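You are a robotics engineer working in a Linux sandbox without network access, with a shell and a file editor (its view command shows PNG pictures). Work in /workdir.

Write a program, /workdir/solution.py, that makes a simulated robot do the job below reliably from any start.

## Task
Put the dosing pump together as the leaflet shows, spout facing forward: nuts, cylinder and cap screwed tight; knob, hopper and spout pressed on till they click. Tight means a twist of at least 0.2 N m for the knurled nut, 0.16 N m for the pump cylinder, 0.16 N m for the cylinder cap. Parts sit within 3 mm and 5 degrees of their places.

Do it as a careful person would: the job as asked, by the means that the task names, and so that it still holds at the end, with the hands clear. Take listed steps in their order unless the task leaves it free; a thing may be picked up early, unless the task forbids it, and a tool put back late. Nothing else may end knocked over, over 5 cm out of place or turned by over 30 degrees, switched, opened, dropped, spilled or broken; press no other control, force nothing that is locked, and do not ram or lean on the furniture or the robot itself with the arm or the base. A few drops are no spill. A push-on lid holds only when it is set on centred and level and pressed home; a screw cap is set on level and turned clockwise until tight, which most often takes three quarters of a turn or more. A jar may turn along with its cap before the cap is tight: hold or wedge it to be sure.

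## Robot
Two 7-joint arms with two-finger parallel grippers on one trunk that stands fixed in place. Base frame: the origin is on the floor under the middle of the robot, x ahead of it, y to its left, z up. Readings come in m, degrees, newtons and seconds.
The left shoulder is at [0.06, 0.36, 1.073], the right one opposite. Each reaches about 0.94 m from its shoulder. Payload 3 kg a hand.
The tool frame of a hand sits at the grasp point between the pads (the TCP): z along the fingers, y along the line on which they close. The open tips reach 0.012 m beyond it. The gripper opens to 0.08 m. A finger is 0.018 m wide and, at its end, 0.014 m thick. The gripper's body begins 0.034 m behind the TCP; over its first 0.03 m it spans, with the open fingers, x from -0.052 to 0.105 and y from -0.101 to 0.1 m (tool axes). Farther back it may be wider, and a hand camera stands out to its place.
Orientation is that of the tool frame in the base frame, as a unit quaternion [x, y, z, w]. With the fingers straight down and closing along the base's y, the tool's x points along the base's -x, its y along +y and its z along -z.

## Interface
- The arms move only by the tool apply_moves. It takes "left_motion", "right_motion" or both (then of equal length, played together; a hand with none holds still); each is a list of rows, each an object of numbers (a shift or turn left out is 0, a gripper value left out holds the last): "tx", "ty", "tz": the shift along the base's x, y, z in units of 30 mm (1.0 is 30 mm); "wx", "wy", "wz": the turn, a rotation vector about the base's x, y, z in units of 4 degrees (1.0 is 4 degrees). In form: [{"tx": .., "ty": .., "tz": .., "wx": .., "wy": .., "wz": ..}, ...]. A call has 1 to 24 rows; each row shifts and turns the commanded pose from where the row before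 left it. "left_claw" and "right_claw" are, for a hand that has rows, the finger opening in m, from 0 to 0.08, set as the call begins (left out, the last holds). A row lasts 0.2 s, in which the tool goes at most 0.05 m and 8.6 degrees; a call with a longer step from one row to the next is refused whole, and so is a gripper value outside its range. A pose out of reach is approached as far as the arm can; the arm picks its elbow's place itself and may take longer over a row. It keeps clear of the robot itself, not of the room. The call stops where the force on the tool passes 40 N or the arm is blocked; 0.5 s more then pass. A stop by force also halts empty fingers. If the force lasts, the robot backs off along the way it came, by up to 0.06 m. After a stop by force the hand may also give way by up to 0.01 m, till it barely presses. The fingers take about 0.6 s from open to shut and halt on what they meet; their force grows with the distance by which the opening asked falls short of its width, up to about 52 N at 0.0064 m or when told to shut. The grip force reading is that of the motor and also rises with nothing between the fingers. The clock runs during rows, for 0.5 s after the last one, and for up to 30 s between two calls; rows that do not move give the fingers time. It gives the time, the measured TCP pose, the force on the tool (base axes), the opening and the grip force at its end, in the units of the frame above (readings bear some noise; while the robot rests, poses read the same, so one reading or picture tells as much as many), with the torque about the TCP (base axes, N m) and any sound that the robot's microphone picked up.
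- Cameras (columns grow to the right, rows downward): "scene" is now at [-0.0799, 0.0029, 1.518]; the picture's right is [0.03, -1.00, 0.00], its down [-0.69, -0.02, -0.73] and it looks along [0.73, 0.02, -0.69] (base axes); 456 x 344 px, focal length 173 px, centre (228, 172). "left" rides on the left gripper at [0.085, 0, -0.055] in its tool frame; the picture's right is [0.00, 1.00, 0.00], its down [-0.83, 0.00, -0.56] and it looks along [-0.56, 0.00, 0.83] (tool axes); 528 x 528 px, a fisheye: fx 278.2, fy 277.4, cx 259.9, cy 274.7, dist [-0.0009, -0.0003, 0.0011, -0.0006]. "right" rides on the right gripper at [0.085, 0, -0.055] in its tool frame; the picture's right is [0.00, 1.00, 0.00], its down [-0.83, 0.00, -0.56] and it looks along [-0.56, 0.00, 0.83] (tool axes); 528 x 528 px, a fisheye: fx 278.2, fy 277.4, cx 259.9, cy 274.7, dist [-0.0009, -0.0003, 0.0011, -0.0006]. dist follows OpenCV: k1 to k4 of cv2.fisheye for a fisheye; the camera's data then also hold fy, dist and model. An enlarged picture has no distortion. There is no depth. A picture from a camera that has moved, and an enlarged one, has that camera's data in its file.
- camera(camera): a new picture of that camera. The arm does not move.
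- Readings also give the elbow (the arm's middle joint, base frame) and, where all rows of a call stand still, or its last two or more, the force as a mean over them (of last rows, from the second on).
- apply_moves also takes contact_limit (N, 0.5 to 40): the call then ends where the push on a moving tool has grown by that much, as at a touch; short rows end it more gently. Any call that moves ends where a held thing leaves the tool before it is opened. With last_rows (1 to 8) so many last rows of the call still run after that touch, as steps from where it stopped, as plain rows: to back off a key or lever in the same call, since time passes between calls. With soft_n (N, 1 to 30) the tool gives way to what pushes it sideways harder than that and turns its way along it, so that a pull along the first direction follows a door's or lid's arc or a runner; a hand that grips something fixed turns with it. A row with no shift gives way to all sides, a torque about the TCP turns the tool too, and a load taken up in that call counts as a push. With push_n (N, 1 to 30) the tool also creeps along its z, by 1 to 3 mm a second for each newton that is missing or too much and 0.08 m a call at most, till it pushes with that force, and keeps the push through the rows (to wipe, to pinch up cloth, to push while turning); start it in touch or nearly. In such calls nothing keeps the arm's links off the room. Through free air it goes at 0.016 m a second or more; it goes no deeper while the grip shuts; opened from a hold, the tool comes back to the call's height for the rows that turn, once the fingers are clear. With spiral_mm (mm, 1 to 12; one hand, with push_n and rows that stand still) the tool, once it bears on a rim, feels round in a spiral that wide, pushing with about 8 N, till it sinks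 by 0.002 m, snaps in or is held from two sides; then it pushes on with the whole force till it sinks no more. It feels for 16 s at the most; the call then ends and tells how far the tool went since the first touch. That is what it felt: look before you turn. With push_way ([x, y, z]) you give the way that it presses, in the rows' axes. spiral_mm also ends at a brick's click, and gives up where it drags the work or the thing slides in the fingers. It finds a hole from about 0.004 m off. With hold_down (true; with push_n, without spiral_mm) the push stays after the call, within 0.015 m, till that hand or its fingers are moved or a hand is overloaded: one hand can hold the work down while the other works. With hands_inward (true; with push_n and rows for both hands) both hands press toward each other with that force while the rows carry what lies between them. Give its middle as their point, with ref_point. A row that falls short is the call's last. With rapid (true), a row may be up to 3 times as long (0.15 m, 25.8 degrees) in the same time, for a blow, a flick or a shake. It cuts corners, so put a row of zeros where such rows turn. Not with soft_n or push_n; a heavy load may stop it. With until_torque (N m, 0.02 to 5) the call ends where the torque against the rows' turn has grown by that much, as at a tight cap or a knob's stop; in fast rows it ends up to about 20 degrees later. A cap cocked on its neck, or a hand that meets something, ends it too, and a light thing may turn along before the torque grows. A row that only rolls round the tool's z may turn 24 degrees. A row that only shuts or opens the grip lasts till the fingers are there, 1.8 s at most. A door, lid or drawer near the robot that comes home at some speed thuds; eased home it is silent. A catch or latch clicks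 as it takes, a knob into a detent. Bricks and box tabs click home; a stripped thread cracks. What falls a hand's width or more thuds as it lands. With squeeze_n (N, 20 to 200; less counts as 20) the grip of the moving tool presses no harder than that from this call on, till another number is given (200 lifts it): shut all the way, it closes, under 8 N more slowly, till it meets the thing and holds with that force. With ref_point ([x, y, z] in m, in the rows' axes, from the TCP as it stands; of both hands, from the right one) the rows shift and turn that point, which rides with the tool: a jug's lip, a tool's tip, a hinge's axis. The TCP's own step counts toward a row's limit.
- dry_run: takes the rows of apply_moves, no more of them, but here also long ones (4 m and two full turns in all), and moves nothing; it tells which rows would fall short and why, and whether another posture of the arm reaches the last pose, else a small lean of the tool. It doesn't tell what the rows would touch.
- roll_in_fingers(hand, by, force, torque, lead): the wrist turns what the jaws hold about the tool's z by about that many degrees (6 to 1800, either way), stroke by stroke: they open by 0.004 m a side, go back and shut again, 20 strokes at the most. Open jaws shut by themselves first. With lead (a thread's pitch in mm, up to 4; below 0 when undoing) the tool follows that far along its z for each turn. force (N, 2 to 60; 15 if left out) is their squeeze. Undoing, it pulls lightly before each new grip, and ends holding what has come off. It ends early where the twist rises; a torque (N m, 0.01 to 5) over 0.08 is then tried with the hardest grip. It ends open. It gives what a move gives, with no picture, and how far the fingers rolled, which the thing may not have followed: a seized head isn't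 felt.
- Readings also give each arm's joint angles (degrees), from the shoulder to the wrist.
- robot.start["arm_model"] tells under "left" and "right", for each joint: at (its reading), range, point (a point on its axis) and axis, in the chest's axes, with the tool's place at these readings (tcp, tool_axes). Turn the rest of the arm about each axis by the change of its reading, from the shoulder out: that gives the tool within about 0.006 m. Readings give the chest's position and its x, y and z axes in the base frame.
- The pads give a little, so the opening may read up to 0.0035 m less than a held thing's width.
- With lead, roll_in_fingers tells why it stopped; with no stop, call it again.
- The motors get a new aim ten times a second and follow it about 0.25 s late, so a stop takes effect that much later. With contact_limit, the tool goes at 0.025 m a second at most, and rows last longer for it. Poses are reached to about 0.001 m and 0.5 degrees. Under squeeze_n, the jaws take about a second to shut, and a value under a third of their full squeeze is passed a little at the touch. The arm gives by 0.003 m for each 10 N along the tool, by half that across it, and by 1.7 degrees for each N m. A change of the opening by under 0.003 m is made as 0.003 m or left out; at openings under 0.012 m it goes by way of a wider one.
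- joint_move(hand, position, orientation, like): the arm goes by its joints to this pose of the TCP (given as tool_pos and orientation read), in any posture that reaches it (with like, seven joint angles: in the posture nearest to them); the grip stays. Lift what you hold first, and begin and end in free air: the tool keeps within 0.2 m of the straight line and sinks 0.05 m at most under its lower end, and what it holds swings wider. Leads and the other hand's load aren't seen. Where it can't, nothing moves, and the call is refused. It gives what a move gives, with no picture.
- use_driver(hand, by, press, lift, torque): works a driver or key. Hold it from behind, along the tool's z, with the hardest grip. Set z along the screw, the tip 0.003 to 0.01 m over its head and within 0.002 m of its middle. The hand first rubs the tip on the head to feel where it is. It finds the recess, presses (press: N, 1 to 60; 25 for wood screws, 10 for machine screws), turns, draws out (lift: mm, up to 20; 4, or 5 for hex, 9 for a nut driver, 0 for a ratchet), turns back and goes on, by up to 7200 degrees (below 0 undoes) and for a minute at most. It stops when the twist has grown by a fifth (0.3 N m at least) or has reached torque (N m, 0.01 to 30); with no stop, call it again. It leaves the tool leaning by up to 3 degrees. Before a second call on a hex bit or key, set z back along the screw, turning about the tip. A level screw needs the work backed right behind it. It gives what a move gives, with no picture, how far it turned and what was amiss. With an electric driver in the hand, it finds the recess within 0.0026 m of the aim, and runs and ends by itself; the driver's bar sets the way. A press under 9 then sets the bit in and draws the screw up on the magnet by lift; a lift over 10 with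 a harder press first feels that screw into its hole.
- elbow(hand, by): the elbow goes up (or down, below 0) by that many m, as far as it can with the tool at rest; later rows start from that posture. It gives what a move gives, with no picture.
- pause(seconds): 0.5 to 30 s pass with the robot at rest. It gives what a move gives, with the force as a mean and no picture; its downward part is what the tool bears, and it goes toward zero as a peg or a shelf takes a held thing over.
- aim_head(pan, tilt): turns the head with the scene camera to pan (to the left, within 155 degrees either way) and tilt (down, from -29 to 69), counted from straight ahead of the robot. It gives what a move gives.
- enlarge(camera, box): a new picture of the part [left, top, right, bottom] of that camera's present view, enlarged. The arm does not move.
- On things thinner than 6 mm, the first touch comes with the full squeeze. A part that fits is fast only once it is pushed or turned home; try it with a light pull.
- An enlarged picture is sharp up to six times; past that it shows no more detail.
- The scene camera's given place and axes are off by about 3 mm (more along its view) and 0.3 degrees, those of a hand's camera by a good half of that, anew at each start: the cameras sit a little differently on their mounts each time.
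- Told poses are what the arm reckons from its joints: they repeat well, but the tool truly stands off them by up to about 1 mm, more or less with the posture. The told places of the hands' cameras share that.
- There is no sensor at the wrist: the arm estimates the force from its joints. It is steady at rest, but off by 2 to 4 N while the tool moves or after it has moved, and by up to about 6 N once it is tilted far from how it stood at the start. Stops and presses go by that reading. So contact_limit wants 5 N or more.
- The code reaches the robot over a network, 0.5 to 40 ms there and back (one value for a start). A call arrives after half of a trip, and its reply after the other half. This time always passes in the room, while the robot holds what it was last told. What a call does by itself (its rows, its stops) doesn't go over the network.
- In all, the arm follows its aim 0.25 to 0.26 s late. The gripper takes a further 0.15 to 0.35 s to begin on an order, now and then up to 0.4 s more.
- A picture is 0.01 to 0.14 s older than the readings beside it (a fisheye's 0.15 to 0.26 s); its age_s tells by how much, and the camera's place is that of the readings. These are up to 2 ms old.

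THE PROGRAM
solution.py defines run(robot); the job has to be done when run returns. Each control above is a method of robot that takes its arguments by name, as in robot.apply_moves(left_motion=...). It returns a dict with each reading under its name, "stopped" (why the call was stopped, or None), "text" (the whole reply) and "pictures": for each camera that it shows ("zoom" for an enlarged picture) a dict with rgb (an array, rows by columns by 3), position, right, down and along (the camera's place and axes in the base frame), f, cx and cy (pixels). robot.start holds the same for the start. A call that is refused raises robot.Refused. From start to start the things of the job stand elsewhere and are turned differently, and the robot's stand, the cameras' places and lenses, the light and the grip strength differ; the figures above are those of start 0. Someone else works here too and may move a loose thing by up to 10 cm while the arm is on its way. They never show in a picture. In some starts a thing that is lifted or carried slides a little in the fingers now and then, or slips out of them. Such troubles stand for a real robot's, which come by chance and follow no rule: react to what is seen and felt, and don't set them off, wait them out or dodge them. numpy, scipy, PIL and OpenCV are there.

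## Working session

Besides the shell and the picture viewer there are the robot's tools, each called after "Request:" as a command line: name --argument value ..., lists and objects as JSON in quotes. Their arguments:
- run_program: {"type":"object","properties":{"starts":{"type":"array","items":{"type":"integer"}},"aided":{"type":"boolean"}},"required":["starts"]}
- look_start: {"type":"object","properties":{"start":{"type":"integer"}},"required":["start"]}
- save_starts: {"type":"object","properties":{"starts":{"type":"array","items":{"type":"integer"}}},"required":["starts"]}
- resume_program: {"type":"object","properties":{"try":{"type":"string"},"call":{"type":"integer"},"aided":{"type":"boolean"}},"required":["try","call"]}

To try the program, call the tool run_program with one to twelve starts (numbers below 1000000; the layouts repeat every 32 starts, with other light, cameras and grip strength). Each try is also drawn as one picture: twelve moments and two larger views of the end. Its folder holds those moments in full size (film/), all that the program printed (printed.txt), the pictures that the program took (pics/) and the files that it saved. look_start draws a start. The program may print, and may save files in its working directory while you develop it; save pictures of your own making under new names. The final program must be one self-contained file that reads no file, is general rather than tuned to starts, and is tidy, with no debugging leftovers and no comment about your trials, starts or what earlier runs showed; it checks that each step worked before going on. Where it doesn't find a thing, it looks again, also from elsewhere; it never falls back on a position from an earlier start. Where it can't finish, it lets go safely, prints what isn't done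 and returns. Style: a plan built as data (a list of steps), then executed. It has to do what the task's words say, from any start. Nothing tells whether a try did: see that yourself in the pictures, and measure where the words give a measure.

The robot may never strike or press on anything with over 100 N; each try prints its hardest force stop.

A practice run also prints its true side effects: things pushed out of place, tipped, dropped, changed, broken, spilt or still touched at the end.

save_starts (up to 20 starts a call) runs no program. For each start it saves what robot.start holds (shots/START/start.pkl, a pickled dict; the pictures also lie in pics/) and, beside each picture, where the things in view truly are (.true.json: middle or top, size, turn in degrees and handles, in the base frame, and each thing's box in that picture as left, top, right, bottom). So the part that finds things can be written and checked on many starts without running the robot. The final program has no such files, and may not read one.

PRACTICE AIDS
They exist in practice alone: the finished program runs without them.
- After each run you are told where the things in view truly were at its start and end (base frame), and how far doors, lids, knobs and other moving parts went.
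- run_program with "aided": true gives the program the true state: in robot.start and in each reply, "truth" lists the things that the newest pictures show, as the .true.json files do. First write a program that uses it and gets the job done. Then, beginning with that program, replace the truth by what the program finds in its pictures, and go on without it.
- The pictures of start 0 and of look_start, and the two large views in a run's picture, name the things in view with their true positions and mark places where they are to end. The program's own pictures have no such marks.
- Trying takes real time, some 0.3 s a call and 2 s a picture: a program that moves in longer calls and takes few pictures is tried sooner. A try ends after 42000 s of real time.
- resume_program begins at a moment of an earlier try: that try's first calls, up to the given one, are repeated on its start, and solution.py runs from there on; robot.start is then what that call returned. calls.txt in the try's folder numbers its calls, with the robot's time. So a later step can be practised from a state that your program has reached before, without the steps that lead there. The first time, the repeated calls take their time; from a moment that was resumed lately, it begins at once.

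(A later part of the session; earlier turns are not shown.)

```bash
cd /workdir && sed -n 860,1180p dev/p3_job.py
```

```text
    which, index = np.unravel_index(np.argmin(costs), costs.shape)
    if costs.min() > 2 * HOPELESS:
        raise Setback("no hand gets there")
    return bench.use(bench.hands[which]), index


def hover_over(bench, part, height, width, above=35):
    """Brings a hand upright over a fitted part and measures the stand there.

    Gives the hand, and its pose with the TCP on the part's axis at this height (mm) over the table."""
    u = part.pose[0, 3] / MM
    poses = np.array([frame(place_of(bench.site(u, height)), pointing(yaw)) for yaw in range(0, 360, 5)])
    hand, index = best_of(bench, poses, width, bench.posts(part),
                          moved(bench.stand @ part.pose, UP * part.model.height))
    hand.travel(raised(poses[index], above * MM), claw=width)
    bench.measure_stand(hand, part.model.box(bench.stand @ part.pose, 18 * MM), without=part)
    return hand, frame(place_of(bench.site(u, height)), poses[index, :3, :3])


def push_down(bench, part, depths):
    """Pushes on a fitted part with the fingertips, by these further depths (mm) or till it clicks."""
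    top = (part.pose[2, 3] + part.model.height) / MM
    hand, pose = hover_over(bench, part, top + 12, max(0, GRIPS[part.kind].width - 16) * MM)
    hand.settle(raised(pose, 12 * MM))
    hand.clicked, bias = False, hand.force
    hand.feel(raised(hand.aim, -16 * MM))
    for depth in depths:
        giving = np.clip(hand.force - bias, -10, 10) * (0.15 * MM, 0.15 * MM, 0)
        if hand.clicked or hand.move(frame(giving - depth * MM * UP) @ hand.aim, stride=9 * MM, firmly=True):
            break
    hand.move(frame((*hand.aim[:2, 3], pose[2, 3] + 35 * MM), hand.aim[:3, :3]), still=2)
    hand.resume_aim()
    return hand.clicked


class Align:
    """Turns a part about its axis till it faces the stand's front; once it has clicked, it won't turn."""

    def __str__(self):
        return "turning it to face forward"

    def do(self, bench, part):
        grip, holds = GRIPS[part.kind], np.vstack(part.holds())
        opening = (grip.width + 9) * MM
        for _ in range(0 if part.fast else 3):
            hand, index = best_of(bench, bench.stand @ part.pose @ holds, opening, bench.posts(part))
            hand.travel(raised(bench.stand @ part.pose @ holds[index], 40 * MM), claw=opening)
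            seen, wanted = bench.inspect(hand, part), bench.stand @ part.pose
            error = 0 if seen is None else wrapped(yaw_of(seen) - yaw_of(wanted))
            if abs(error) < 2:
                return
            grasp = wanted @ upright((0, 0, 0), error) @ holds[index]
            if hand.feel(raised(grasp, 35 * MM), grasp):
                raise Setback(f"the fingers met something on the way to the {part.kind}")
            hand.close_on(grip.width * MM, grip.squeeze)
            hand.move(wanted @ holds[index], still=1)
            hand.move(claw=opening, still=1)


class Press:
    """Presses a part on till it clicks."""

    def __str__(self):
        return "pressing it on"

    def do(self, bench, part):
        part.fast = part.fast or push_down(bench, part, (4, 4, 4, 3, 9))
        if not part.fast:
            raise Setback(f"the {part.kind} didn't click")


@dataclass
class Screw:
    """Runs a part down its thread in long strokes of the wrist, then tightens it to the torque."""
    height: float   # of the TCP over the table, mm
    degrees: float  # about how far it turns
    pitch: float
    torque: float   # from which on it counts as tight
    STROKE = 264
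    MARGINS = (0.3, 0.3, 0.3, 0.2, 0.15, 0.15)  # the twist's reading is coarse; the lesser ones are for jaws that slip

    def __str__(self):
        return "screwing it tight"

    def do(self, bench, part):
        opening = (GRIPS[part.kind].width + 10) * MM
        hand, pose = hover_over(bench, part, self.height, opening)
        hand.move(raised(pose, 25 * MM))
        hand.settle(pose)
        back = hand.wrist - self.STROKE / 2
        for _ in range(int(self.degrees / self.STROKE) + 1):
            hand.spin(back, claw=opening)
            back = -self.STROKE
            if hand.spin(self.STROKE, claw=0, squeeze_n=22, until_torque=0.45):
                break
        tight = any(hand.screw_home(self.torque + margin, self.pitch, opening) for margin in self.MARGINS)
        hand.rise(40 * MM, claw=opening, still=2)
        hand.resume_aim()
        if not tight:
            raise Setback(f"the {part.kind} didn't come tight")


@dataclass
class Mount:
    """Brings a part to its place; heights are those of its foot over the table, in mm."""
    kind: str
    u: float        # its place along the stand
    entry: float    # where it meets what guides it
    release: float  # where it is let go
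    home: float     # where it ends
    finish: tuple = ()  # what is done to it then
    pin: str = ""   # the pin that it is aimed at, if it goes over one
    slack: float = 2.5  # how far over its home it may stay

    def __str__(self):
        side = "" if self.u == 0 else " on the IN side" if self.u < 0 else " on the OUT side"
        return ", ".join([f"setting the {self.kind} in{side}", *map(str, self.finish)])

    def choose(self, bench, part):
        """The cost, the hand, its hold and the part's turn at its place that have the fewest drawbacks."""
        grip, posts = GRIPS[self.kind], bench.posts(part)
        options = [(np.inf,)]
        for hand in [hand for hand in bench.hands if not part.fallen and hand is not part.holder]:
            for holds in part.holds():
                picks, places = part.pose @ holds, bench.site(self.u, self.release) @ holds
                reach = min(hand.reach_to_spare(picks).max(), hand.reach_to_spare(places).max())
                if reach < 0 or off_centre(holds[0]) > 10 * MM or skewed(holds[0]):
                    continue
                picking = cost_of_taking(bench, hand, part, holds, posts) + abs(lean_of(holds[0])) / 12
                placing = hand.drawbacks(places, (grip.width + 10) * MM, posts,
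                                         place_of(bench.site(self.u, self.entry)))
                cost = picking[:, None] + placing + np.abs(hand.roll(picks)[:, None] - hand.roll(places)) / 100
                i, j = np.unravel_index(np.argmin(cost), cost.shape)
                options.append((cost[i, j], hand, holds[i], holds[j] @ inverse(holds[i])))
        return min(options, key=lambda option: option[0])

    def take(self, bench):
        for bearable in HOPELESS * np.array([1, 2, 2, 2, 2]):
            part = bench.find(self.kind)
            cost, *choice = self.choose(bench, part)
            if cost < bearable:
                hand, hold, turning = choice
                pick_up(bench, hand, part, hold)
                hand.load.goal = frame((self.u * MM, 0, self.home * MM)) @ turning
                return hand
            rearrange(bench, part)
        raise Setback(f"no hand can take the {self.kind} to its place")

    def aim(self, bench, hand):
        """Carries the part over its place, and measures both; gives the part's pose at the entry."""
        load, model = hand.load, MODELS[self.kind]
        entry = raised(load.goal, (self.entry - self.home) * MM)
        offsets = [(0, -65, 17), (0, 65, 17)] if model.length else [(0, 0, 25)]
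        hovers = np.array([bench.stand @ entry @ frame(np.multiply(offset, MM)) for offset in offsets])
        tools = hovers @ inverse(load.grip)
        costs = hand.drawbacks(tools, hand.width, bench.posts()) + lack(hovers[:, 0, 3] - bench.front, 0.15, 0.04)
        hand.travel(tools[np.argmin(costs)])
        bench.measure_load(hand)
        if model.length:
            picture = bench.measure_stand(hand, model.box(bench.site(0, 14), 30 * MM))
        else:
            picture = bench.measure_stand(hand, moved(bench.stand @ entry, lattice((-32, 32), (-32, 32), -8)))
        entry = bench.stand @ entry
        if self.pin:
            pin = min((bench.site(u, self.entry) for u in ((-STUD, STUD) if model.length else [self.u])),
                      key=lambda pose: apart(place_of(pose), picture.eye))
            tip = fit([picture], group([PINS[self.pin]]), pin, (1.5 * MM, 1.5 * MM, 0.03 * MM, 0.3, 0.3, 1e-3), 2 * MM)
            if tip.support > 0.35:
                entry[:2, 3] += tip.pose[:2, 3] - pin[:2, 3]
        return entry

    def lower(self, bench, hand, pose, height):
        """Lowers the part from a pose to a height (mm), and wiggles it off what it catches on.

        Gives the pose into which its guides have led it, or None if it stays caught."""
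        part, bottom, caught = hand.load.part, TABLE + height * MM, pose[2, 3]

        def tool_at(z):
            return frame((*pose[:2, 3], z), pose[:3, :3]) @ inverse(hand.load.grip)

        for radius, swinging in ((2, True), (2, False), (3, True), (3, False), (0, False)):
            hand.move(tool_at(bottom - 1.2 * MM), contact_limit=14 if part.model.length else 9, still=1)
            if part.model.length:
                bench.measure_load(hand)
            now = hand.pose @ hand.load.grip
            spine = moved(now, part.spine())
            highest, low_end = spine[:, 2].max(), spine[np.argmin(spine[:, 2])]
            if highest < caught - 1.5 * MM:
                pose, caught = levelled(now), highest
            if highest < bottom + 1.8 * MM:
                return pose
            if radius:
                hand.move(tool_at(highest + 0.5 * MM), contact_limit=25)
                one_end_in = highest > low_end[2] + 2.5 * MM
                hand.wiggle(4 * MM, radius * MM, low_end if swinging and one_end_in else None, contact_limit=25)
        return None

    def set_in(self, bench):
        hand = bench.busy
        if hand.load and (hand.load.goal is None or hand.load.tries == 2):
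            set_down(bench, hand)
        if not hand.load:
            hand = self.take(bench)
        hand.load.tries += 1
        entry, plate = self.aim(bench, hand), MODELS[self.kind].length > 0
        if plate:
            hand.move(raised(entry, 17 * MM) @ inverse(hand.load.grip))
        hand.settle(raised(entry, 4 * MM) @ inverse(hand.load.grip))
        hand.clicked, pose = False, entry
        for height in (*(STUD_STAGES if plate else ()), self.release):
            pose = self.lower(bench, hand, pose, height)
            if pose is None:
                hand.rise(entry[2, 3] + 8 * MM - (hand.pose @ hand.load.grip)[2, 3], contact_limit=25)
                raise Setback(f"the {self.kind} didn't go in")
        part = Part(self.kind, hand.load.goal, hand.clicked)
        bench.fitted.append(part)
        hand.load = None
        hand.move(claw=hand.width + 10 * MM, still=1)
        hand.rise((110 if plate else 35) * MM, still=2)
        hand.resume_aim()
        return part

    def locate(self, bench, part, hand=None):
        """Where the part sits on the stand, at a second look if need be; if it isn't there, it counts as fallen."""
        height = max(self.entry + 30, *((other.pose[2, 3] + other.model.height) / MM - 10 for other in bench.fitted))
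        for _ in range(2):
            hand = hand or hover_over(bench, part, height, 0.08, 70 if part.model.length else 0)[0]
            seen = bench.inspect(hand, part)
            if seen is not None:
                return seen
            bench.snags.append(hand.pose)
            hand = None
        bench.fitted.remove(part)
        bench.lose(self.kind, bench.stand @ part.pose)
        raise Setback(f"the {self.kind} is not at its place")

    def check(self, bench, part):
        """Makes sure that the part is at home; one that only has to be set in is else taken out again."""
        seen = self.locate(bench, part, bench.busy)
        if moved(seen, part.spine())[:, 2].max() > TABLE + (self.home + self.slack) * MM:
            if not self.finish:
                bench.fitted.remove(part)
                bench.loose.insert(0, Part(self.kind, seen))
            raise Setback(f"the {self.kind} sits too high")
        if part.model.nozzle and abs(wrapped(yaw_of(seen) - yaw_of(bench.stand))) > 5:
            raise Setback(f"the {self.kind} doesn't face forward")

    def do(self, bench):
        part = next((part for part in bench.fitted
                     if part.kind == self.kind and abs(part.pose[0, 3] - self.u * MM) < MM), None)
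        if part is None:
            part = self.set_in(bench)
        else:
            self.locate(bench, part)
        for action in self.finish:
            action.do(bench, part)
        self.check(bench, part)


SCREW_NUT = Screw(height=84, degrees=2200, pitch=1.25, torque=0.2)
SCREW_CYLINDER = Screw(height=128, degrees=720, pitch=1.5, torque=0.16)
SCREW_CAP = Screw(height=144, degrees=720, pitch=1.5, torque=0.16)
PLAN = [
    Survey(),
    BringNear(),
    Mount("block", 0, entry=79, release=14, home=14, pin="stud"),
    Mount("seat", -PORT, entry=44, release=38, home=26),
    Mount("seat", PORT, entry=44, release=38, home=26),
    Mount("ball", -PORT, entry=47, release=47, home=32),
    Mount("ball", PORT, entry=47, release=47, home=32),
    Mount("gasket", 0, entry=79, release=55.5, home=44, pin="stud", slack=9),
    Mount("cover", 0, entry=79, release=47, home=47, pin="stud"),
    Mount("nut", -STUD, entry=79, release=75, home=67, pin="stud", finish=(SCREW_NUT,)),
    Mount("nut", STUD, entry=79, release=75, home=67, pin="stud", finish=(SCREW_NUT,)),
    Mount("cylinder", 0, entry=67, release=61, home=57, finish=(SCREW_CYLINDER,)),
    Mount("piston", 0, entry=133, release=72, home=72),
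    Mount("cap", 0, entry=172, release=128, home=124, pin="rod", finish=(SCREW_CAP,)),
    Mount("knob", 0, entry=172, release=165, home=164, pin="rod", finish=(Press(),)),
    Mount("hopper", -PORT, entry=67, release=58, home=57, finish=(Press(),)),
    Mount("spout", PORT, entry=67, release=58, home=57, finish=(Align(), Press())),
]
ATTEMPTS = 10


def carry_out(step, bench, refused):
    """Does a step, with further attempts after setbacks; tells whether it is done."""
    bench.snags.clear()
    for attempt in range(ATTEMPTS):
        try:
            if attempt:
                bench.recover()
            step.do(bench)
            return True
        except (Setback, refused) as trouble:
            print(f"Setback in {step}: {trouble}")
        except Lost as trouble:
            print(f"Giving up {step}: {trouble}")
            break
    return False


def run(robot):
    bench = Bench(robot)
    remaining = list(PLAN)
    while remaining and carry_out(remaining[0], bench, robot.Refused):
        print(f"Done: {remaining.pop(0)}")
    for step in remaining:
        print(f"Not done: {step}")
    try:
        if remaining:
            bench.recover()
        if bench.busy and bench.busy.load:
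            set_down(bench, bench.busy)
        bench.use(None)
    except (Setback, robot.Refused) as trouble:
        print(f"Not done: taking the hands away ({trouble})")
```

```bash
cd /workdir && cat dev/p2_arm.py
```

```text
# ---------------------------------------------------------------- the arms

DOWN = np.diag([-1.0, 1.0, -1.0])
ROW_KEYS = ("tx", "ty", "tz", "wx", "wy", "wz")
HOPELESS = 20.0  # drawbacks from which on a pose is not used


class Setback(Exception):
    """Something went wrong that another attempt may mend."""


class Lost(Exception):
    """A part can't be found anywhere."""


def pointing(yaw, lean=0.0):
    """The tool's rotation with the fingers down, leaning by lean toward the bearing yaw."""
    return turn("z", yaw) @ turn("y", -lean) @ DOWN


def heading(poses):
    return np.degrees(np.arctan2(-poses[..., 0, 1], poses[..., 1, 1]))


def lean_of(pose):
    forward, _, upward = turn("z", -heading(pose)) @ pose[:3, 2]
    return float(np.degrees(np.arctan2(forward, -upward)))


def raised(pose, height):
    return frame(UP * height) @ pose


def drawn_back(poses, distance):
    """Tool poses, each moved backward along its fingers."""
    result = np.array(poses)
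    result[..., :3, 3] -= np.asarray(distance)[..., None] * poses[..., :3, 2]
    return result


def difference(start, end):
    """The shift (m) and the rotation vector (degrees), in base axes, from one pose to another."""
    return end[:3, 3] - start[:3, 3], np.degrees(Rotation.from_matrix(end[:3, :3] @ start[:3, :3].T).as_rotvec())


def carried(poses, points):
    """The points as each of several poses carries them."""
    return np.einsum("nij,pj->npi", poses[:, :3, :3], points) + poses[:, None, :3, 3]


def finger_points(width):
    inner = width / 2 / MM
    return np.vstack([lattice((-9, 0, 9), np.outer((-1, 1), (inner, inner + 14 + 0.3 * (12 - z))), z)
                      for z in (12, -3, -18, -33)])


@dataclass
class Gripper:
    """The fingers and the palm, as a shape that hides things from the hand's camera."""
    width: float

    def contains(self, points):
        x, y, z = np.moveaxis(points, -1, 0)
        depth = np.abs(y) - self.width / 2
        fingers = (np.abs(x) < 0.011) & (z < 0.013) & (depth > -0.0005) & (depth < 0.016 + 0.3 * (0.012 - z))
        return fingers | ((np.abs(x) < 0.023) & (np.abs(y) < 0.103) & (z < -0.033))


BODY_POINTS = np.vstack([lattice((-21, -10, 0, 10, 21), np.linspace(-101, 101, 21), -34),
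                         lattice((-21, 21), np.linspace(-101, 101, 21), (-50, -66, -82, -100)),
                         lattice((-53, -40, -28), (-16, 0, 16), (-44, -80)),
                         lattice((35, 50, 68, 86, 105), (-15, 0, 15), (-40, -80)),
                         (circle(6)[:, None] * 48 - UP * np.array([[130], [190], [250]])).reshape(-1, 3) * MM])


def beside_and_above(points, posts):
    """How far points are from the sides, and over the tops, of upright posts (rows of x, y, radius, top)."""
    offsets = points[..., None, :] - posts[:, [0, 1, 3]]
    return np.hypot(offsets[..., 0], offsets[..., 1]) - posts[:, 2], offsets[..., 2]


def gaps(points, posts):
    """How far each set of points keeps from the posts."""
    beside, above = beside_and_above(points, posts)
    apart_both_ways = (beside > 0) & (above > 0)
    return np.where(apart_both_ways, np.hypot(beside, above), np.maximum(beside, above)).min((-1, -2), initial=1.0)


def lack(value, wanted, unit):
    """A cost that grows with how far a value falls short of what is wanted."""
    return (np.maximum(wanted - value, 0) / unit) ** 2


def crowding(gap, wanted):
    """The cost of a tight spot; it rises steeply where things would collide."""
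    return 16 * lack(gap, wanted, wanted) + lack(gap, -MM, 0.6 * MM)


def strain(roll):
    """The cost of a wrist that is turned this far from the middle of its range."""
    return lack(-np.abs(wrapped(roll)), -125, 6)


def resemblance(poses, snag):
    """The cost of tool poses that are like one in which something went wrong."""
    near = np.linalg.norm(poses[:, :2, 3] - snag[:2, 3], axis=1) < 30 * MM
    cosines = (poses[:, :3, :3] * snag[:3, :3]).sum(1)
    return near * (1.5 + 2.5 * cosines[:, 1] ** 12 + 2 * np.maximum(cosines[:, 0], 0) ** 12)


class Hand:
    """One arm with its gripper and camera; the bench tells what it has to keep clear of."""

    def __init__(self, robot, side, bench):
        self.robot, self.side, self.bench = robot, side, bench
        self.sign = 1 if side == "left" else -1
        self.shoulder = np.array([0.06, 0.36 * self.sign, 1.073])
        self.clicked = False
        self.parked = True
        self.cramped = False  # the last move fell short
        self.read(robot.start)
        self.aim = self.pose.copy()
        self.lens = Picture(robot.start["pictures"][side])
        self.camera = inverse(self.pose) @ self.lens.pose
        self.white = np.ones(3)
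        self.load = None

    def read(self, reply):
        rotation = Rotation.from_quat(reply[f"{self.side}_orientation"]).as_matrix()
        self.pose = frame(reply[f"{self.side}_tool_pos"], rotation)
        self.force = np.array(reply[f"{self.side}_force"])
        self.elbow = np.array(reply[f"{self.side}_elbow"])
        self.width = reply[f"{self.side}_width"]
        self.wrist = self.sign * (reply[f"{self.side}_joint angles"][6] + 45)
        self.clicked |= "snap" in str(reply.get("heard"))
        return reply

    # ---- what the arm can do

    def easy_yaw(self, places):
        """The tool's yaw that leaves the wrist in the middle of its range."""
        offsets = places - self.shoulder
        return np.degrees(np.arctan2(offsets[..., 1], offsets[..., 0])) - 45 * self.sign

    def roll(self, poses):
        return wrapped(heading(poses) - self.easy_yaw(poses[..., :3, 3]))

    def reach_to_spare(self, poses):
        along = poses[..., :3, 2]
        flange = poses[..., :3, 3] - 0.207 * along - self.shoulder
        return 0.719 - np.hypot((flange * along).sum(-1), np.linalg.norm(np.cross(flange, along), axis=-1) - 0.088)

    def forearm(self, poses):
        """For each tool pose, points on the axis of the joint at which the forearm ends."""
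        along = poses[:, :3, 2]
        flange = poses[:, :3, 3] - 0.207 * along
        axis = np.cross(along, self.shoulder - flange)
        axis /= np.linalg.norm(axis, axis=1, keepdims=True)
        return (flange + 0.088 * np.cross(axis, along))[:, None] + axis[:, None] * [[-0.07], [0], [0.07]]

    def posts(self):
        """Upright posts that cover the gripper where it is."""
        points = moved(self.pose, np.vstack([BODY_POINTS, finger_points(self.width)]))
        return [(x, y, 4 * MM, z) for x, y, z in points[points[:, 2] > self.pose[2, 3]]]

    def within_reach(self, pose):
        """The pose, drawn in toward the shoulder as far as need be."""
        inward = (self.shoulder - place_of(pose)) * (1, 1, 0)
        for _ in range(3):
            pose = frame(inward / np.linalg.norm(inward) * max(0, 4 * MM - self.reach_to_spare(pose))) @ pose
        return pose

    def drawbacks(self, poses, width, posts, watched=None):
        """A cost for each tool pose: for a stretched arm, a wrung wrist, tight spots, a blocked view, past setbacks."""
        body, forearm, outward = carried(poses, BODY_POINTS), self.forearm(poses), poses[:, :2, 3] - self.shoulder[:2]
        elbow_room = np.minimum(gaps(forearm, posts), self.bench.headroom(forearm)) - 55 * MM
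        low, high = body.min((0, 1)), body.max((0, 1))
        posts = posts[(np.abs(posts[:, :2] - (low + high)[:2] / 2) < (high - low)[:2] / 2 + 0.04).all(1)]
        pointing_out = (poses[:, :2, 2] * outward).sum(1) / np.linalg.norm(outward, axis=1)
        lifted = raised(poses, np.clip(1.05 - poses[0, 2, 3], 0.05, 0.18))
        reach = np.minimum(self.reach_to_spare(poses), self.reach_to_spare(lifted) + 5 * MM)
        cost = (lack(reach, 16 * MM, 3.3 * MM) + strain(self.roll(poses)) + lack(-pointing_out, -0.65, 0.01)
                + 1.4 * crowding(gaps(body, posts), 10 * MM) + 3 * crowding(self.bench.headroom(body), 10 * MM)
                + 0.7 * crowding(gaps(carried(poses, finger_points(width)), posts), 5 * MM)
                + crowding(elbow_room, 15 * MM))
        if watched is not None:
            eyes = (poses @ self.camera)[:, None, :3, 3] + 25 * MM * UP
            cost += 4 * (gaps(eyes + (watched - eyes) * np.linspace(0, 0.7, 12)[:, None], posts) < 3 * MM)
        return cost + sum(resemblance(poses, snag) for snag in self.bench.snags[-3:])

    # ---- moving

    def play(self, rows, claw=None, firmly=False, **options):
        """Plays rows and tells whether they were stopped; a stop that wasn't asked for is a setback."""
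        may_stop = firmly or any(name in options for name in ("contact_limit", "until_torque", "push_n"))
        self.parked = False
        if claw is not None:
            options[f"{self.side}_claw"] = float(np.clip(claw, 0, 0.08))
        for first in range(0, len(rows), 24):
            reply = self.read(self.robot.apply_moves(**{f"{self.side}_motion": rows[first:first + 24]}, **options))
            self.cramped = "out of reach" in reply["text"]
            stop = reply["stopped"] or ("the arm fell short" if self.cramped else None)
            if stop:
                self.aim = self.pose.copy()
                if not may_stop or "left the tool" in stop:
                    raise Setback(stop)
                return True
        return False

    def move(self, *poses, stride=0.035, still=0, **options):
        """Goes through the poses on straight lines."""
        rows = []
        for pose in poses:
            shift, rotation = difference(self.aim, pose)
            count = max(1, int(np.ceil(max(np.linalg.norm(shift) / stride, np.linalg.norm(rotation) / 8.3))))
            marks = np.round(np.linspace(0 * shift, shift, count + 1), 4)  # the arm takes shifts to 0.1 mm
            rows += [dict(zip(ROW_KEYS, np.r_[step / 0.03, rotation / 4 / count].tolist()))
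                     for step in np.diff(marks, axis=0)]
            self.aim = frame(place_of(self.aim) + marks[-1], pose[:3, :3])
        return self.play(rows + [{}] * still, **options)

    def feel(self, *poses, **options):
        """Goes through the poses till it touches; a stop at the very start may be mere friction in the arm."""
        start = self.pose
        stopped = self.move(*poses, contact_limit=8, **options)
        if stopped and np.linalg.norm(difference(start, self.pose)[0]) < 5 * MM:
            stopped = self.move(*poses, contact_limit=15, **options)
        return stopped

    def rise(self, height, **options):
        return self.move(raised(self.aim, height), **options)

    def wiggle(self, depth, radius, pivot=None, **options):
        """Goes down by depth on a star-shaped path, so that what bears on a rim slips off it.

        With a pivot, the tool mostly swings to and fro about that point."""
        start, count, corners = self.aim, 12, []
        for k in range(1, count):
            offset = turn("z", 154 * k) @ (radius, 0, 0)
            change = frame(offset)
            if pivot is not None:
                swing = np.degrees(offset[0] / apart(pivot, start[:, 3]))
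                change = upright(pivot + 0.3 * offset, swing) @ frame(-pivot)
            corners.append(raised(change @ start, -depth * k / count))
        return self.move(*corners, raised(start, -depth), stride=1.1 * radius, **options)

    def spin(self, degrees, **options):
        """Sets the fingers, then turns the upright tool clockwise about itself."""
        count = max(1, int(np.ceil(abs(degrees) / 24)))
        self.aim = frame(place_of(self.aim), turn("z", -degrees) @ self.aim[:3, :3])
        return self.play([{}] + [{"wz": float(-degrees / count / 4)}] * count, **options)

    def resume_aim(self):
        """At rest in free air: takes the measured pose for the commanded one if the two have come apart."""
        shift, rotation = difference(self.aim, self.pose)
        if np.linalg.norm(shift) > 1.5 * MM or np.linalg.norm(rotation) > 0.9:
            self.aim = self.pose.copy()

    def route(self, goal, count):
        """Poses straight across from the present aim to the goal, at no height, that keep the wrist in range."""
        ends = [np.r_[pose[:2, 3], 0, self.roll(pose), lean_of(pose)] for pose in (self.aim, goal)]
        return np.array([frame(way[:3], pointing(self.easy_yaw(way[:3]) + way[3], way[4]))
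                         for way in np.linspace(*ends, count)])

    def travel(self, goal, **options):
        """Goes up as far as need be, across and down to the goal, and comes to rest there."""
        points = [BODY_POINTS, finger_points(max(self.width, options.get("claw", 0)))]
        if self.load:
            points.append(moved(self.load.grip, self.load.part.hull()))
        points = carried(self.route(goal, 24), np.vstack(points))
        beside, above = beside_and_above(points, self.bench.posts())
        height = max(TABLE + 50 * MM - points[..., 2].min(), 15 * MM - above[beside < 15 * MM].min(initial=1.0))
        heights = np.maximum(np.linspace(self.aim[2, 3], goal[2, 3], 4), height)
        stations = [self.within_reach(raised(pose, z)) for pose, z in zip(self.route(goal, 4), heights)]
        first = 0 if height > self.aim[2, 3] + 4 * MM else 1
        last = 4 if height > goal[2, 3] + 4 * MM else 3
        self.move(*stations[first:last], self.within_reach(goal), still=2, **options)
        self.raise_elbow()
        self.resume_aim()

    def raise_elbow(self):
        """Raises an elbow that has swung aside for no need, as the wrist's range is reckoned with it up."""
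        aside = np.cross(UP, place_of(drawn_back(self.pose, 0.207)) - self.shoulder)
        swing = (self.elbow - self.shoulder) @ aside / np.linalg.norm(aside)
        if abs(swing) > 0.07 and abs(self.roll(self.pose)) < 100 and abs(lean_of(self.pose)) < 25:
            self.read(self.robot.elbow(hand=self.side, by=0.3))

    def park(self):
        """Leaves the room over the table."""
        place = np.array([0.5, 0.42 * self.sign, 1.0])
        self.travel(frame(place, pointing(self.easy_yaw(place) + np.clip(self.roll(self.aim), -90, 90))))
        self.parked = True

    def untangle(self):
        """Takes an arm that may have run into a joint's end up, and back to a posture like its first one."""
        eased = self.pose @ upright((0, 0, 0), self.wrist - np.clip(self.wrist, -130, 130))
        self.move(eased, contact_limit=20)
        self.move(self.within_reach(raised(eased, max(0, 1.05 - eased[2, 3]))), contact_limit=20)
        place = np.array([0.68, 0.2 * self.sign, 1.1])
        orientation = Rotation.from_matrix(pointing(self.easy_yaw(place))).as_quat()
        self.read(self.robot.joint_move(hand=self.side, position=place.tolist(), orientation=orientation.tolist(),
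                                        like=list(self.robot.start[f"{self.side}_joint angles"])))
        self.aim = self.pose.copy()

    def settle(self, goal):
        """Goes to a near pose as exactly as the arm can."""
        self.move(goal, stride=0.015, still=1)
        shift, rotation = difference(self.pose, goal)
        if np.linalg.norm(shift) > 1.0 * MM or np.linalg.norm(rotation) > 0.4:
            self.aim = frame(place_of(goal) - 0.7 * shift,
                             Rotation.from_rotvec(-0.7 * rotation, True).as_matrix() @ goal[:3, :3])
            self.move(goal, still=1)

    def screw_home(self, torque, pitch, opening):
        """Screws on what is between the fingers, within the wrist's range; tells whether it met with the torque."""
        self.spin(self.wrist - 15, claw=opening)
        reply = self.read(self.robot.roll_in_fingers(hand=self.side, by=140, force=40, torque=torque, lead=pitch))
        self.aim = self.pose.copy()
        return "torque asked for" in (reply["stopped"] or "")

    def close_on(self, width, squeeze, slack=2.5 * MM):
        self.move(claw=0, still=2, squeeze_n=squeeze)
        if not -2.5 * MM < self.width - width < slack:
            raise Setback(f"the jaws shut to {self.width / MM:.0f} mm instead of {width / MM:.0f} mm")

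    # ---- seeing

    def picture(self, data):
        return Picture(data, self.pose @ self.camera, self.white).behind([Placed(Gripper(self.width), self.pose)])

    def view(self):
        """The camera's whole view."""
        return self.picture(self.robot.camera(camera=self.side)["pictures"][self.side])

    def closeup(self, points):
        """An enlarged picture that takes in these points."""
        pixels = self.lens.project(points, self.pose @ self.camera)
        low, high = pixels.min(0), pixels.max(0)
        half = float(np.clip((high - low).max() / 2, 44, 190))
        middle = np.clip((low + high) / 2, half + 1, 527 - half)
        box = [int(round(v)) for v in (*(middle - half), *(middle + half))]
        return self.picture(self.robot.enlarge(camera=self.side, box=box)["pictures"]["zoom"])

    def calibrate(self, place):
        """Takes the white from the table top, and the camera's seat from where it shows the open fingertips."""
        self.travel(frame(place, pointing(0)), claw=0.08)
        self.white = np.ones(3)
        view = self.view()
        plan, shown = view.plan(np.arange(0.58, 0.9, 4 * MM), view.eye[1] + np.arange(-0.3, 0.3, 4 * MM), TABLE)
        brightness = plan[shown].sum(1)
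        self.white = np.median(plan[shown][brightness > np.median(brightness)], 0)
        pictures = []
        for yaw in (100, 50, 0):  # each time in another light and before other things
            self.travel(frame(place, pointing(-yaw * self.sign)))
            pictures.append(self.closeup(moved(self.pose, lattice(9, (-60, 60), (-10, 15)))))
            pictures[-1].pose, pictures[-1].screens = self.camera, []
        seen = best(fit(pictures, fingertips(self.width), frame(depth * self.camera[:3, 2]),
                        [3 * MM] * 3 + [0.15] * 3, slide=7 * MM) for depth in np.arange(-10, 11, 2) * MM)
        if seen.score > 0.3:
            self.camera = inverse(seen.pose) @ self.camera
```

```bash
cd /workdir && sed -n 1,430p dev/p1_vision.py
```

```text
"""Assembles the dosing pump: the plan is the list PLAN at the end, run() works through it."""
from copy import copy
from dataclasses import dataclass, replace
from functools import cache, partial
from operator import attrgetter

import cv2
import numpy as np
from scipy.spatial.transform import Rotation

MM = 1e-3
TABLE = 0.740
TRAY = TABLE + 5 * MM
UP = np.array([0.0, 0.0, 1.0])


# ---------------------------------------------------------------- frames

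def frame(position=(0, 0, 0), rotation=None):
    pose = np.eye(4)
    pose[:3, 3] = position
    if rotation is not None:
        pose[:3, :3] = rotation
    return pose


def turn(axis, degrees):
    return Rotation.from_euler(axis, degrees, degrees=True).as_matrix()


def upright(position, yaw=0.0):
    return frame(position, turn("z", yaw))


def twist(step):
    """The pose made by a shift (m) and a rotation vector (degrees)."""
    return frame(step[:3], cv2.Rodrigues(np.radians(np.asarray(step[3:], float)))[0])


def moved(pose, points):
    return np.asarray(points, float) @ pose[:3, :3].T + pose[:3, 3]


def inverse(pose):
    return frame(-pose[:3, :3].T @ pose[:3, 3], pose[:3, :3].T)


def place_of(pose):
    return pose[:3, 3].copy()


def yaw_of(pose):
    return float(np.degrees(np.arctan2(pose[1, 0], pose[0, 0])))


def levelled(pose):
    return upright(pose[:3, 3], yaw_of(pose))


def tilt_of(pose):
    return float(np.degrees(np.arccos(np.clip(pose[2, 2], -1, 1))))


def wrapped(degrees, period=360.0):
    return (degrees + period / 2) % period - period / 2


def apart(a, b):
    """The level distance of two points."""
    return float(np.hypot(a[0] - b[0], a[1] - b[1]))


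def alike(pose, other, distance, degrees):
    """Whether two poses have about the same place and axis."""
    return apart(place_of(pose), place_of(other)) < distance and tilt_of(inverse(pose) @ other) < degrees


def circle(count):
    angles = (np.arange(count) + 0.5) * 2 * np.pi / count
    return np.stack([np.cos(angles), np.sin(angles), 0 * angles], 1)


def lattice(xs, ys, zs):
    """All points (m) with these coordinates (mm)."""
    return np.stack(np.meshgrid(xs, ys, zs), -1).reshape(-1, 3) * MM


# ---------------------------------------------------------------- pictures

class Picture:
    """A camera picture, scaled so that the table top is white, and where it was taken from."""

    def __init__(self, data, pose=None, white=(185.0, 175.0, 165.0)):
        u, _, vt = np.linalg.svd(np.array([data["right"], data["down"], data["along"]]).T)
        self.pose = frame(data["position"], u @ vt) if pose is None else pose
        self.focal = np.array([data["f"], data.get("fy", data["f"])])
        self.centre = np.array([data["cx"], data["cy"]]) - 0.5
        self.dist = data.get("dist") if data.get("model") == "fisheye" else None
        raw = np.asarray(data["rgb"], np.float32)
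        rgb = raw / np.float32(white)
        rgb += np.clip((raw - 235) / 15, 0, 1) * (rgb.max(-1, keepdims=True) - rgb)  # a clipped channel gives no tint
        self.rgb = cv2.GaussianBlur(rgb, (0, 0), 0.7)
        self.screens = []

    def behind(self, screens):
        """The same picture, with these further shapes known to stand in the view."""
        picture = copy(self)
        picture.screens = self.screens + screens
        return picture

    @property
    def eye(self):
        return self.pose[:3, 3]

    def project(self, points, pose=None):
        pose = self.pose if pose is None else pose
        local = (points - pose[:3, 3]) @ pose[:3, :3]
        if self.dist is None:
            scale = 1 / np.maximum(local[..., 2], 1e-4)
        else:
            radius = np.hypot(local[..., 0], local[..., 1]) + 1e-12
            angle = np.arctan2(radius, local[..., 2])
            scale = angle * np.polyval([*self.dist[::-1], 1], angle ** 2) / radius
        return self.centre + self.focal * local[..., :2] * scale[..., None]

    def shows(self, pixels, border=3):
        size = np.array(self.rgb.shape[1::-1])
        inside = ((pixels > border) & (pixels < size - 1 - border)).all(-1)
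        if self.dist is not None:
            inside &= np.linalg.norm((pixels - self.centre) / self.focal, axis=-1) < 1.0
        return inside

    def sample(self, pixels):
        pixels = np.clip(pixels, -10, 2000).astype(np.float32)
        return cv2.remap(self.rgb, pixels[..., 0], pixels[..., 1], cv2.INTER_LINEAR,
                         borderMode=cv2.BORDER_REPLICATE)

    def plan(self, xs, ys, height):
        """The level plane at this height seen from above (rows along x), and where it shows."""
        grid = np.stack(np.broadcast_arrays(xs[:, None], ys[None, :], height), -1)
        pixels = self.project(grid)
        return self.sample(pixels), self.shows(pixels)


# Hue and its tolerance (degrees), then the ranges of saturation and of value.
COLOURS = {
    "teal": (192, 16, (0.09, 0.7), (0.25, 0.95)),
    "navy": (229, 18, (0.14, 0.4), (0.2, 0.85)),
    "white": (0, 999, (0.0, 0.1), (0.95, 2.0)),
    "grey": (0, 999, (0.0, 0.12), (0.6, 2.0)),
    "table": (0, 999, (0.0, 0.07), (0.75, 1.3)),
    "slate": (0, 999, (0.0, 0.1), (0.0, 0.85)),
    "black": (0, 999, (0.0, 1.0), (0.0, 0.36)),
    "red": (-3, 11, (0.28, 1.0), (0.3, 2.0)),
    "scarlet": (8, 9, (0.45, 1.0), (0.5, 2.0)),
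    "orange": (24, 9, (0.22, 1.0), (0.4, 2.0)),
    "brass": (40, 9, (0.15, 1.0), (0.5, 2.0)),
    "green": (137, 18, (0.25, 1.0), (0.08, 1.3)),
    "blue": (218, 12, (0.42, 1.0), (0.3, 2.0)),
}


def likeness(rgb, colours):
    """How well pixels agree with a named colour, or with one of several ("brass or white"), from 0 to 1."""
    hsv = cv2.cvtColor(np.ascontiguousarray(rgb, np.float32), cv2.COLOR_RGB2HSV)
    misfits = []
    for colour in colours.split(" or "):
        hue, tolerance, saturations, values = COLOURS[colour]
        misfits.append((wrapped(hsv[..., 0] - hue) / tolerance) ** 4
                       + ((hsv[..., 1] - np.clip(hsv[..., 1], *saturations)) / 0.04) ** 2
                       + ((hsv[..., 2] - np.clip(hsv[..., 2], *values)) / 0.1) ** 2)
    return np.exp(-0.5 * np.min(misfits, 0)).astype(np.float32)


# ---------------------------------------------------------------- shapes (sizes in mm)
# edges(eye) gives points on the edges that face the eye and the way each edge runs there;
# contains(points) tells which points lie inside, so that one shape can hide another.

class Lathe:
    """A turned solid; its profile of (radius, height) runs from below round the outside."""

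    def __init__(self, profile, at=(0, 0, 0), rotation=None):
        self.profile = np.array(profile, float) * MM
        self.pose = frame(np.array(at) * MM, rotation)
        self.back = inverse(self.pose)
        run = np.diff(self.profile, axis=0)
        self.lengths = np.linalg.norm(run, axis=1)
        self.normals = run[:, ::-1] * [1, -1] / self.lengths[:, None]
        self.cell = 0.2 * MM
        corners = np.round(self.profile / self.cell).astype(np.int32)
        mask = np.zeros(corners.max(0)[::-1] + 4, np.uint8)
        cv2.fillPoly(mask, [corners], 1)
        self.mask = cv2.erode(mask, np.ones((3, 3), np.uint8)) > 0

    def contains(self, points):
        local = moved(self.back, points)
        row = np.round(local[..., 2] / self.cell).astype(int)
        column = np.round(np.hypot(local[..., 0], local[..., 1]) / self.cell).astype(int)
        rows, columns = self.mask.shape
        return (row > 0) & self.mask[np.clip(row, 0, rows - 1), np.minimum(column, columns - 1)]

    def gaps(self, points):
        """How far each set of points keeps from it."""
        x, y, z = np.moveaxis(moved(self.back, points)[..., None], -2, 0)
        radii, heights = np.linspace(self.profile[:-1], self.profile[1:], 8).reshape(-1, 2).T
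        return np.hypot(np.maximum(np.hypot(x, y) - radii, 0), np.maximum(np.abs(z - heights) - MM, 0)).min((-1, -2))

    def radius_near(self, height, reach):
        """Its greatest radius within reach of a height."""
        rows = self.mask[max(0, int((height - reach) / self.cell)):int((height + reach) / self.cell)]
        return (np.flatnonzero(rows.any(0)).max(initial=0) + 1) * self.cell

    def skin(self):
        """Points just under its surface, but for narrow bores; at a grazing angle they are hidden."""
        rings = [circle(16) * r + UP * z for n, start, end, length
                 in zip(self.normals, self.profile, self.profile[1:], self.lengths) if n[0] > -0.3 or start[0] > 15 * MM
                 for r, z in np.linspace(start, end, 2 + int(length / (7 * MM) + 0.7))[1:-1] - 0.6 * MM * n]
        return moved(self.pose, np.vstack(rings))

    def edges(self, eye):
        eye = moved(self.back, eye)
        ring = circle(48)
        points, ways = [np.zeros((0, 3))], [np.zeros((0, 3))]
        facing = [n[0] * (ring @ eye - r) + n[1] * (eye[2] - z) > 0
                  for n, (r, z) in zip(self.normals, self.profile)]
        for i in range(1, len(self.profile) - 1):
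            before, after = self.normals[i - 1], self.normals[i]
            if before[0] * after[1] - before[1] * after[0] < 0:
                continue
            seen = facing[i - 1] | facing[i]
            points.append(ring[seen] * self.profile[i, 0] + UP * self.profile[i, 1])
            ways.append(np.cross(UP, ring[seen]))
        for n, start, end, length in zip(self.normals, self.profile, self.profile[1:], self.lengths):
            if n[0] < 0.05:
                continue
            cosine = (start[0] - n[1] * (eye[2] - start[1]) / n[0]) / (np.hypot(*eye[:2]) + 1e-9)
            if abs(cosine) >= 1:
                continue
            count = int(np.ceil(length / (2.5 * MM)))
            along = start + (end - start) * ((np.arange(count) + 0.5) / count)[:, None]
            for side in (-1, 1):
                angle = np.arctan2(eye[1], eye[0]) + side * np.arccos(cosine)
                axes = np.array([[np.cos(angle), np.sin(angle), 0], UP])
                points.append(along @ axes)
                ways.append(np.tile((end - start) @ axes / length, (count, 1)))
        return moved(self.pose, np.vstack(points)), np.vstack(ways) @ self.pose[:3, :3].T


class Ball:
    """A polished ball: its edges are its outline and the line along which it mirrors the horizon."""

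    def __init__(self, radius):
        self.radius = radius * MM

    def contains(self, points):
        return np.linalg.norm(points - UP * self.radius, axis=-1) < 0.95 * self.radius

    def edges(self, eye):
        sight = eye - UP * self.radius
        share, sight = self.radius / np.linalg.norm(sight), sight / np.linalg.norm(sight)
        rim = share * sight + circle(32)[:, :2] @ np.linalg.svd(sight[None])[2][1:] * np.sqrt(1 - share ** 2)
        horizon = sight + circle(32) - 0.1 * UP
        loops = [rim, horizon / np.linalg.norm(horizon, axis=1, keepdims=True)]
        ways = np.vstack([np.roll(loop, 1, 0) - np.roll(loop, -1, 0) for loop in loops])
        return (UP + np.vstack(loops)) * self.radius, ways / np.linalg.norm(ways, axis=1, keepdims=True)


class Slab:
    """A box, or with no height a painted patch; of a box only the outline counts as edges."""

    def __init__(self, size, at=(0, 0, 0)):
        self.size, self.at = np.array(size) * MM, np.array(at) * MM

    def contains(self, points):
        return (np.abs(points - self.at - UP * self.size[2] / 2) < self.size / 2 - 0.3 * MM).all(-1)

    def edges(self, eye):
        points, ways = [], []
        for out, way in ((0, 1), (1, 0)):
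            count = int(self.size[way] / (4 * MM))
            for side in (-1, 1):
                line = np.zeros((count, 3))
                line[:, way] = ((np.arange(count) + 0.5) / count - 0.5) * (self.size[way] - 2 * MM)
                line[:, out] = side * self.size[out] / 2
                if side * (eye - self.at)[out] < self.size[out] / 2 + 2 * MM:
                    line[:, 2] = self.size[2]
                points.append(line + self.at)
                ways.append(np.tile(np.eye(3)[way], (count, 1)))
        return np.vstack(points), np.vstack(ways)


class Rim:
    """The mouth of a hole, or a painted circle, in a level face."""

    def __init__(self, diameter, at):
        self.radius, self.at = diameter * MM / 2, np.array(at) * MM

    def contains(self, points):
        return np.zeros(points.shape[:-1], bool)

    def edges(self, eye):
        ring = circle(int(np.clip(self.radius * 2 * np.pi / (2 * MM), 20, 40)))
        return self.at + ring * self.radius, np.cross(UP, ring)


class Lines:
    """Straight marks, each given by its two ends."""

    def __init__(self, ends):
        self.ends = np.array(ends, float) * MM

    def contains(self, points):
        return np.zeros(points.shape[:-1], bool)

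    def edges(self, eye):
        start, run = self.ends[:, None, 0], self.ends[:, None, 1] - self.ends[:, None, 0]
        points = start + run * np.linspace(0.1, 0.9, 8)[None, :, None]
        ways = np.broadcast_to(run / np.linalg.norm(run, axis=-1, keepdims=True), points.shape)
        return points.reshape(-1, 3), ways.reshape(-1, 3)


class Placed:
    """A shape, or a whole model, at a pose."""

    def __init__(self, shape, pose):
        self.shape, self.pose, self.back = shape, pose, inverse(pose)

    def contains(self, points):
        return self.shape.contains(moved(self.back, points))

    def edges(self, eye):
        points, ways = self.shape.edges(moved(self.back, eye))
        return moved(self.pose, points), ways @ self.pose[:3, :3].T


def dots(colour, radius, at):
    return colour, (circle(12) * radius + at) * MM


def stripes(colour, length, offsets, height):
    xs = np.linspace(-length / 2, length / 2, 15)
    return colour, np.array([(x, y, height) for x in xs for y in offsets]) * MM


def border(colour, x, y, height):
    shares = np.linspace(-1, 1, 12)
    return colour, np.array([point for a in shares for b in (-1, 1)
                             for point in ((a * x, b * y, height), (b * x, a * y, height))]) * MM


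@dataclass(eq=False)
class Model:
    """How a kind of part looks. Its origin is the middle of its foot; sizes are in m."""
    shapes: list
    paint: list          # colours and points that bear them
    face: float          # height of the level face by which it is first found
    height: float
    breadth: float       # how far it reaches from its x axis
    length: float = 0.0  # of a flat part, along its x
    period: float = 0.0  # the turn after which it looks the same; 0 if it is round
    coat: str = ""       # the colour of its side, if it can fall over
    nozzle: float = 0.0  # how far that stands out along its -y

    @property
    def size(self):
        return max(self.height, self.length, 2 * self.breadth)

    @property
    def squat(self):
        return not self.length and self.height < 2.5 * self.breadth

    @cache
    def all_over(self):
        """The same with the colour that it shows in any posture."""
        return replace(self, paint=[(self.coat, self.shapes[0].skin())]) if self.coat else self

    def box(self, pose, margin):
        """The corners of a box round it."""
        x, y = max(self.length / 2, self.breadth) + margin, self.breadth + margin
        return moved(pose, [(a, b, c) for a in (-x, x) for b in (-max(y, self.nozzle + margin / 2), y)
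                            for c in (0, self.height)])

    def edges(self, eye):
        found = [shape.edges(eye) for shape in self.shapes]
        return np.vstack([f[0] for f in found]), np.vstack([f[1] for f in found])

    def contains(self, points):
        inside = np.zeros(points.shape[:-1], bool)
        near = (points[..., 2] > 0) & (points[..., 2] < self.height) & (np.abs(points[..., 1]) < self.breadth)
        near &= np.abs(points[..., 0]) < max(self.length / 2, self.breadth)
        if near.any():
            inside[near] = np.any([shape.contains(points[near]) for shape in self.shapes], 0)
        return inside


STUD, PORT = 93, 55


def plate(height, rims, paint, period):
    holes = [Rim(diameter, (x, 0, height)) for x, diameter in rims + [(-STUD, 9.2), (STUD, 9.2)]]
    return Model([Slab((216, 48, height))] + holes, paint, height * MM, height * MM, 24 * MM, 216 * MM, period)


def turned(coat, profile, paint, face, *marks, nozzle=0):
    radius, height = np.max(profile, 0) * MM
    return Model([Lathe(profile), *marks], paint, face * MM, height, radius, 0.0,
                 360 if nozzle else 0, coat, nozzle * MM)


STUD_PROFILE = [(0, 0), (4, 0), (4, 66), (3, 67), (0, 67)]
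POCKETS = [(-PORT, 24.6), (0, 11.6), (PORT, 24.6)]
MODELS = {
    "tray": Model([Slab((276, 236, 11))], [border("navy", 131, 113, 11), border("table", 148, 128, 11)],
                  11 * MM, 11 * MM, 118 * MM, 276 * MM, 180),
    "stand": Model([Slab((240, 120, 12))] + [Slab((42, 22, 0), (u, -43.7, 12)) for u in (-PORT, PORT)]
                   + [Lathe(STUD_PROFILE, (u, 0, 12)) for u in (-STUD, STUD)],
                   [stripes("teal", 220, (-29, 32, 50), 12), dots("green", 9, (-PORT, -44, 12)),
                    dots("orange", 9, (PORT, -44, 12))], 12 * MM, 79 * MM, 60 * MM, 240 * MM, 360),
    "block": plate(30, POCKETS, [stripes("white", 200, (-18, 18), 30)], 180),
    "gasket": plate(3, POCKETS, [stripes("scarlet", 200, (-18, 18), 3)], 180),
    "cover": plate(20, [(-PORT, 36), (-PORT, 18.2), (-PORT, 16.4), (0, 24.4), (PORT, 32), (PORT, 14.2), (PORT, 12.4)],
                   [stripes("grey", 200, (-21, 21), 20), dots("green", 14, (-PORT, 0, 20)),
                    dots("orange", 12, (PORT, 0, 20))], 360),
    "ball": Model([Ball(8)], [dots("grey", 3, (0, 0, 16)), dots("navy or teal or table", 11.5, (0, 0, 6))],
                  11 * MM, 16 * MM, 8 * MM),
    "seat": turned("blue", [(0, 0), (10.5, 0), (11.9, 4), (11.8, 23.8), (9.7, 24), (8.5, 22.8), (8.5, 6), (0, 6)],
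                   [dots("blue", 10.5, (0, 0, 24))], 24, Rim(24, (0, 0, 6.2))),
    "nut": turned("brass", [(0, 8), (4.3, 8), (4.3, 1.2), (5.5, 0), (8.9, 0), (9, 5), (12.3, 5), (13.7, 6.5),
                            (13.7, 16.5), (12.3, 18), (4.3, 18), (4.3, 9), (0, 9)],
                  [dots("brass or white", 9, (0, 0, 18))], 18),
```

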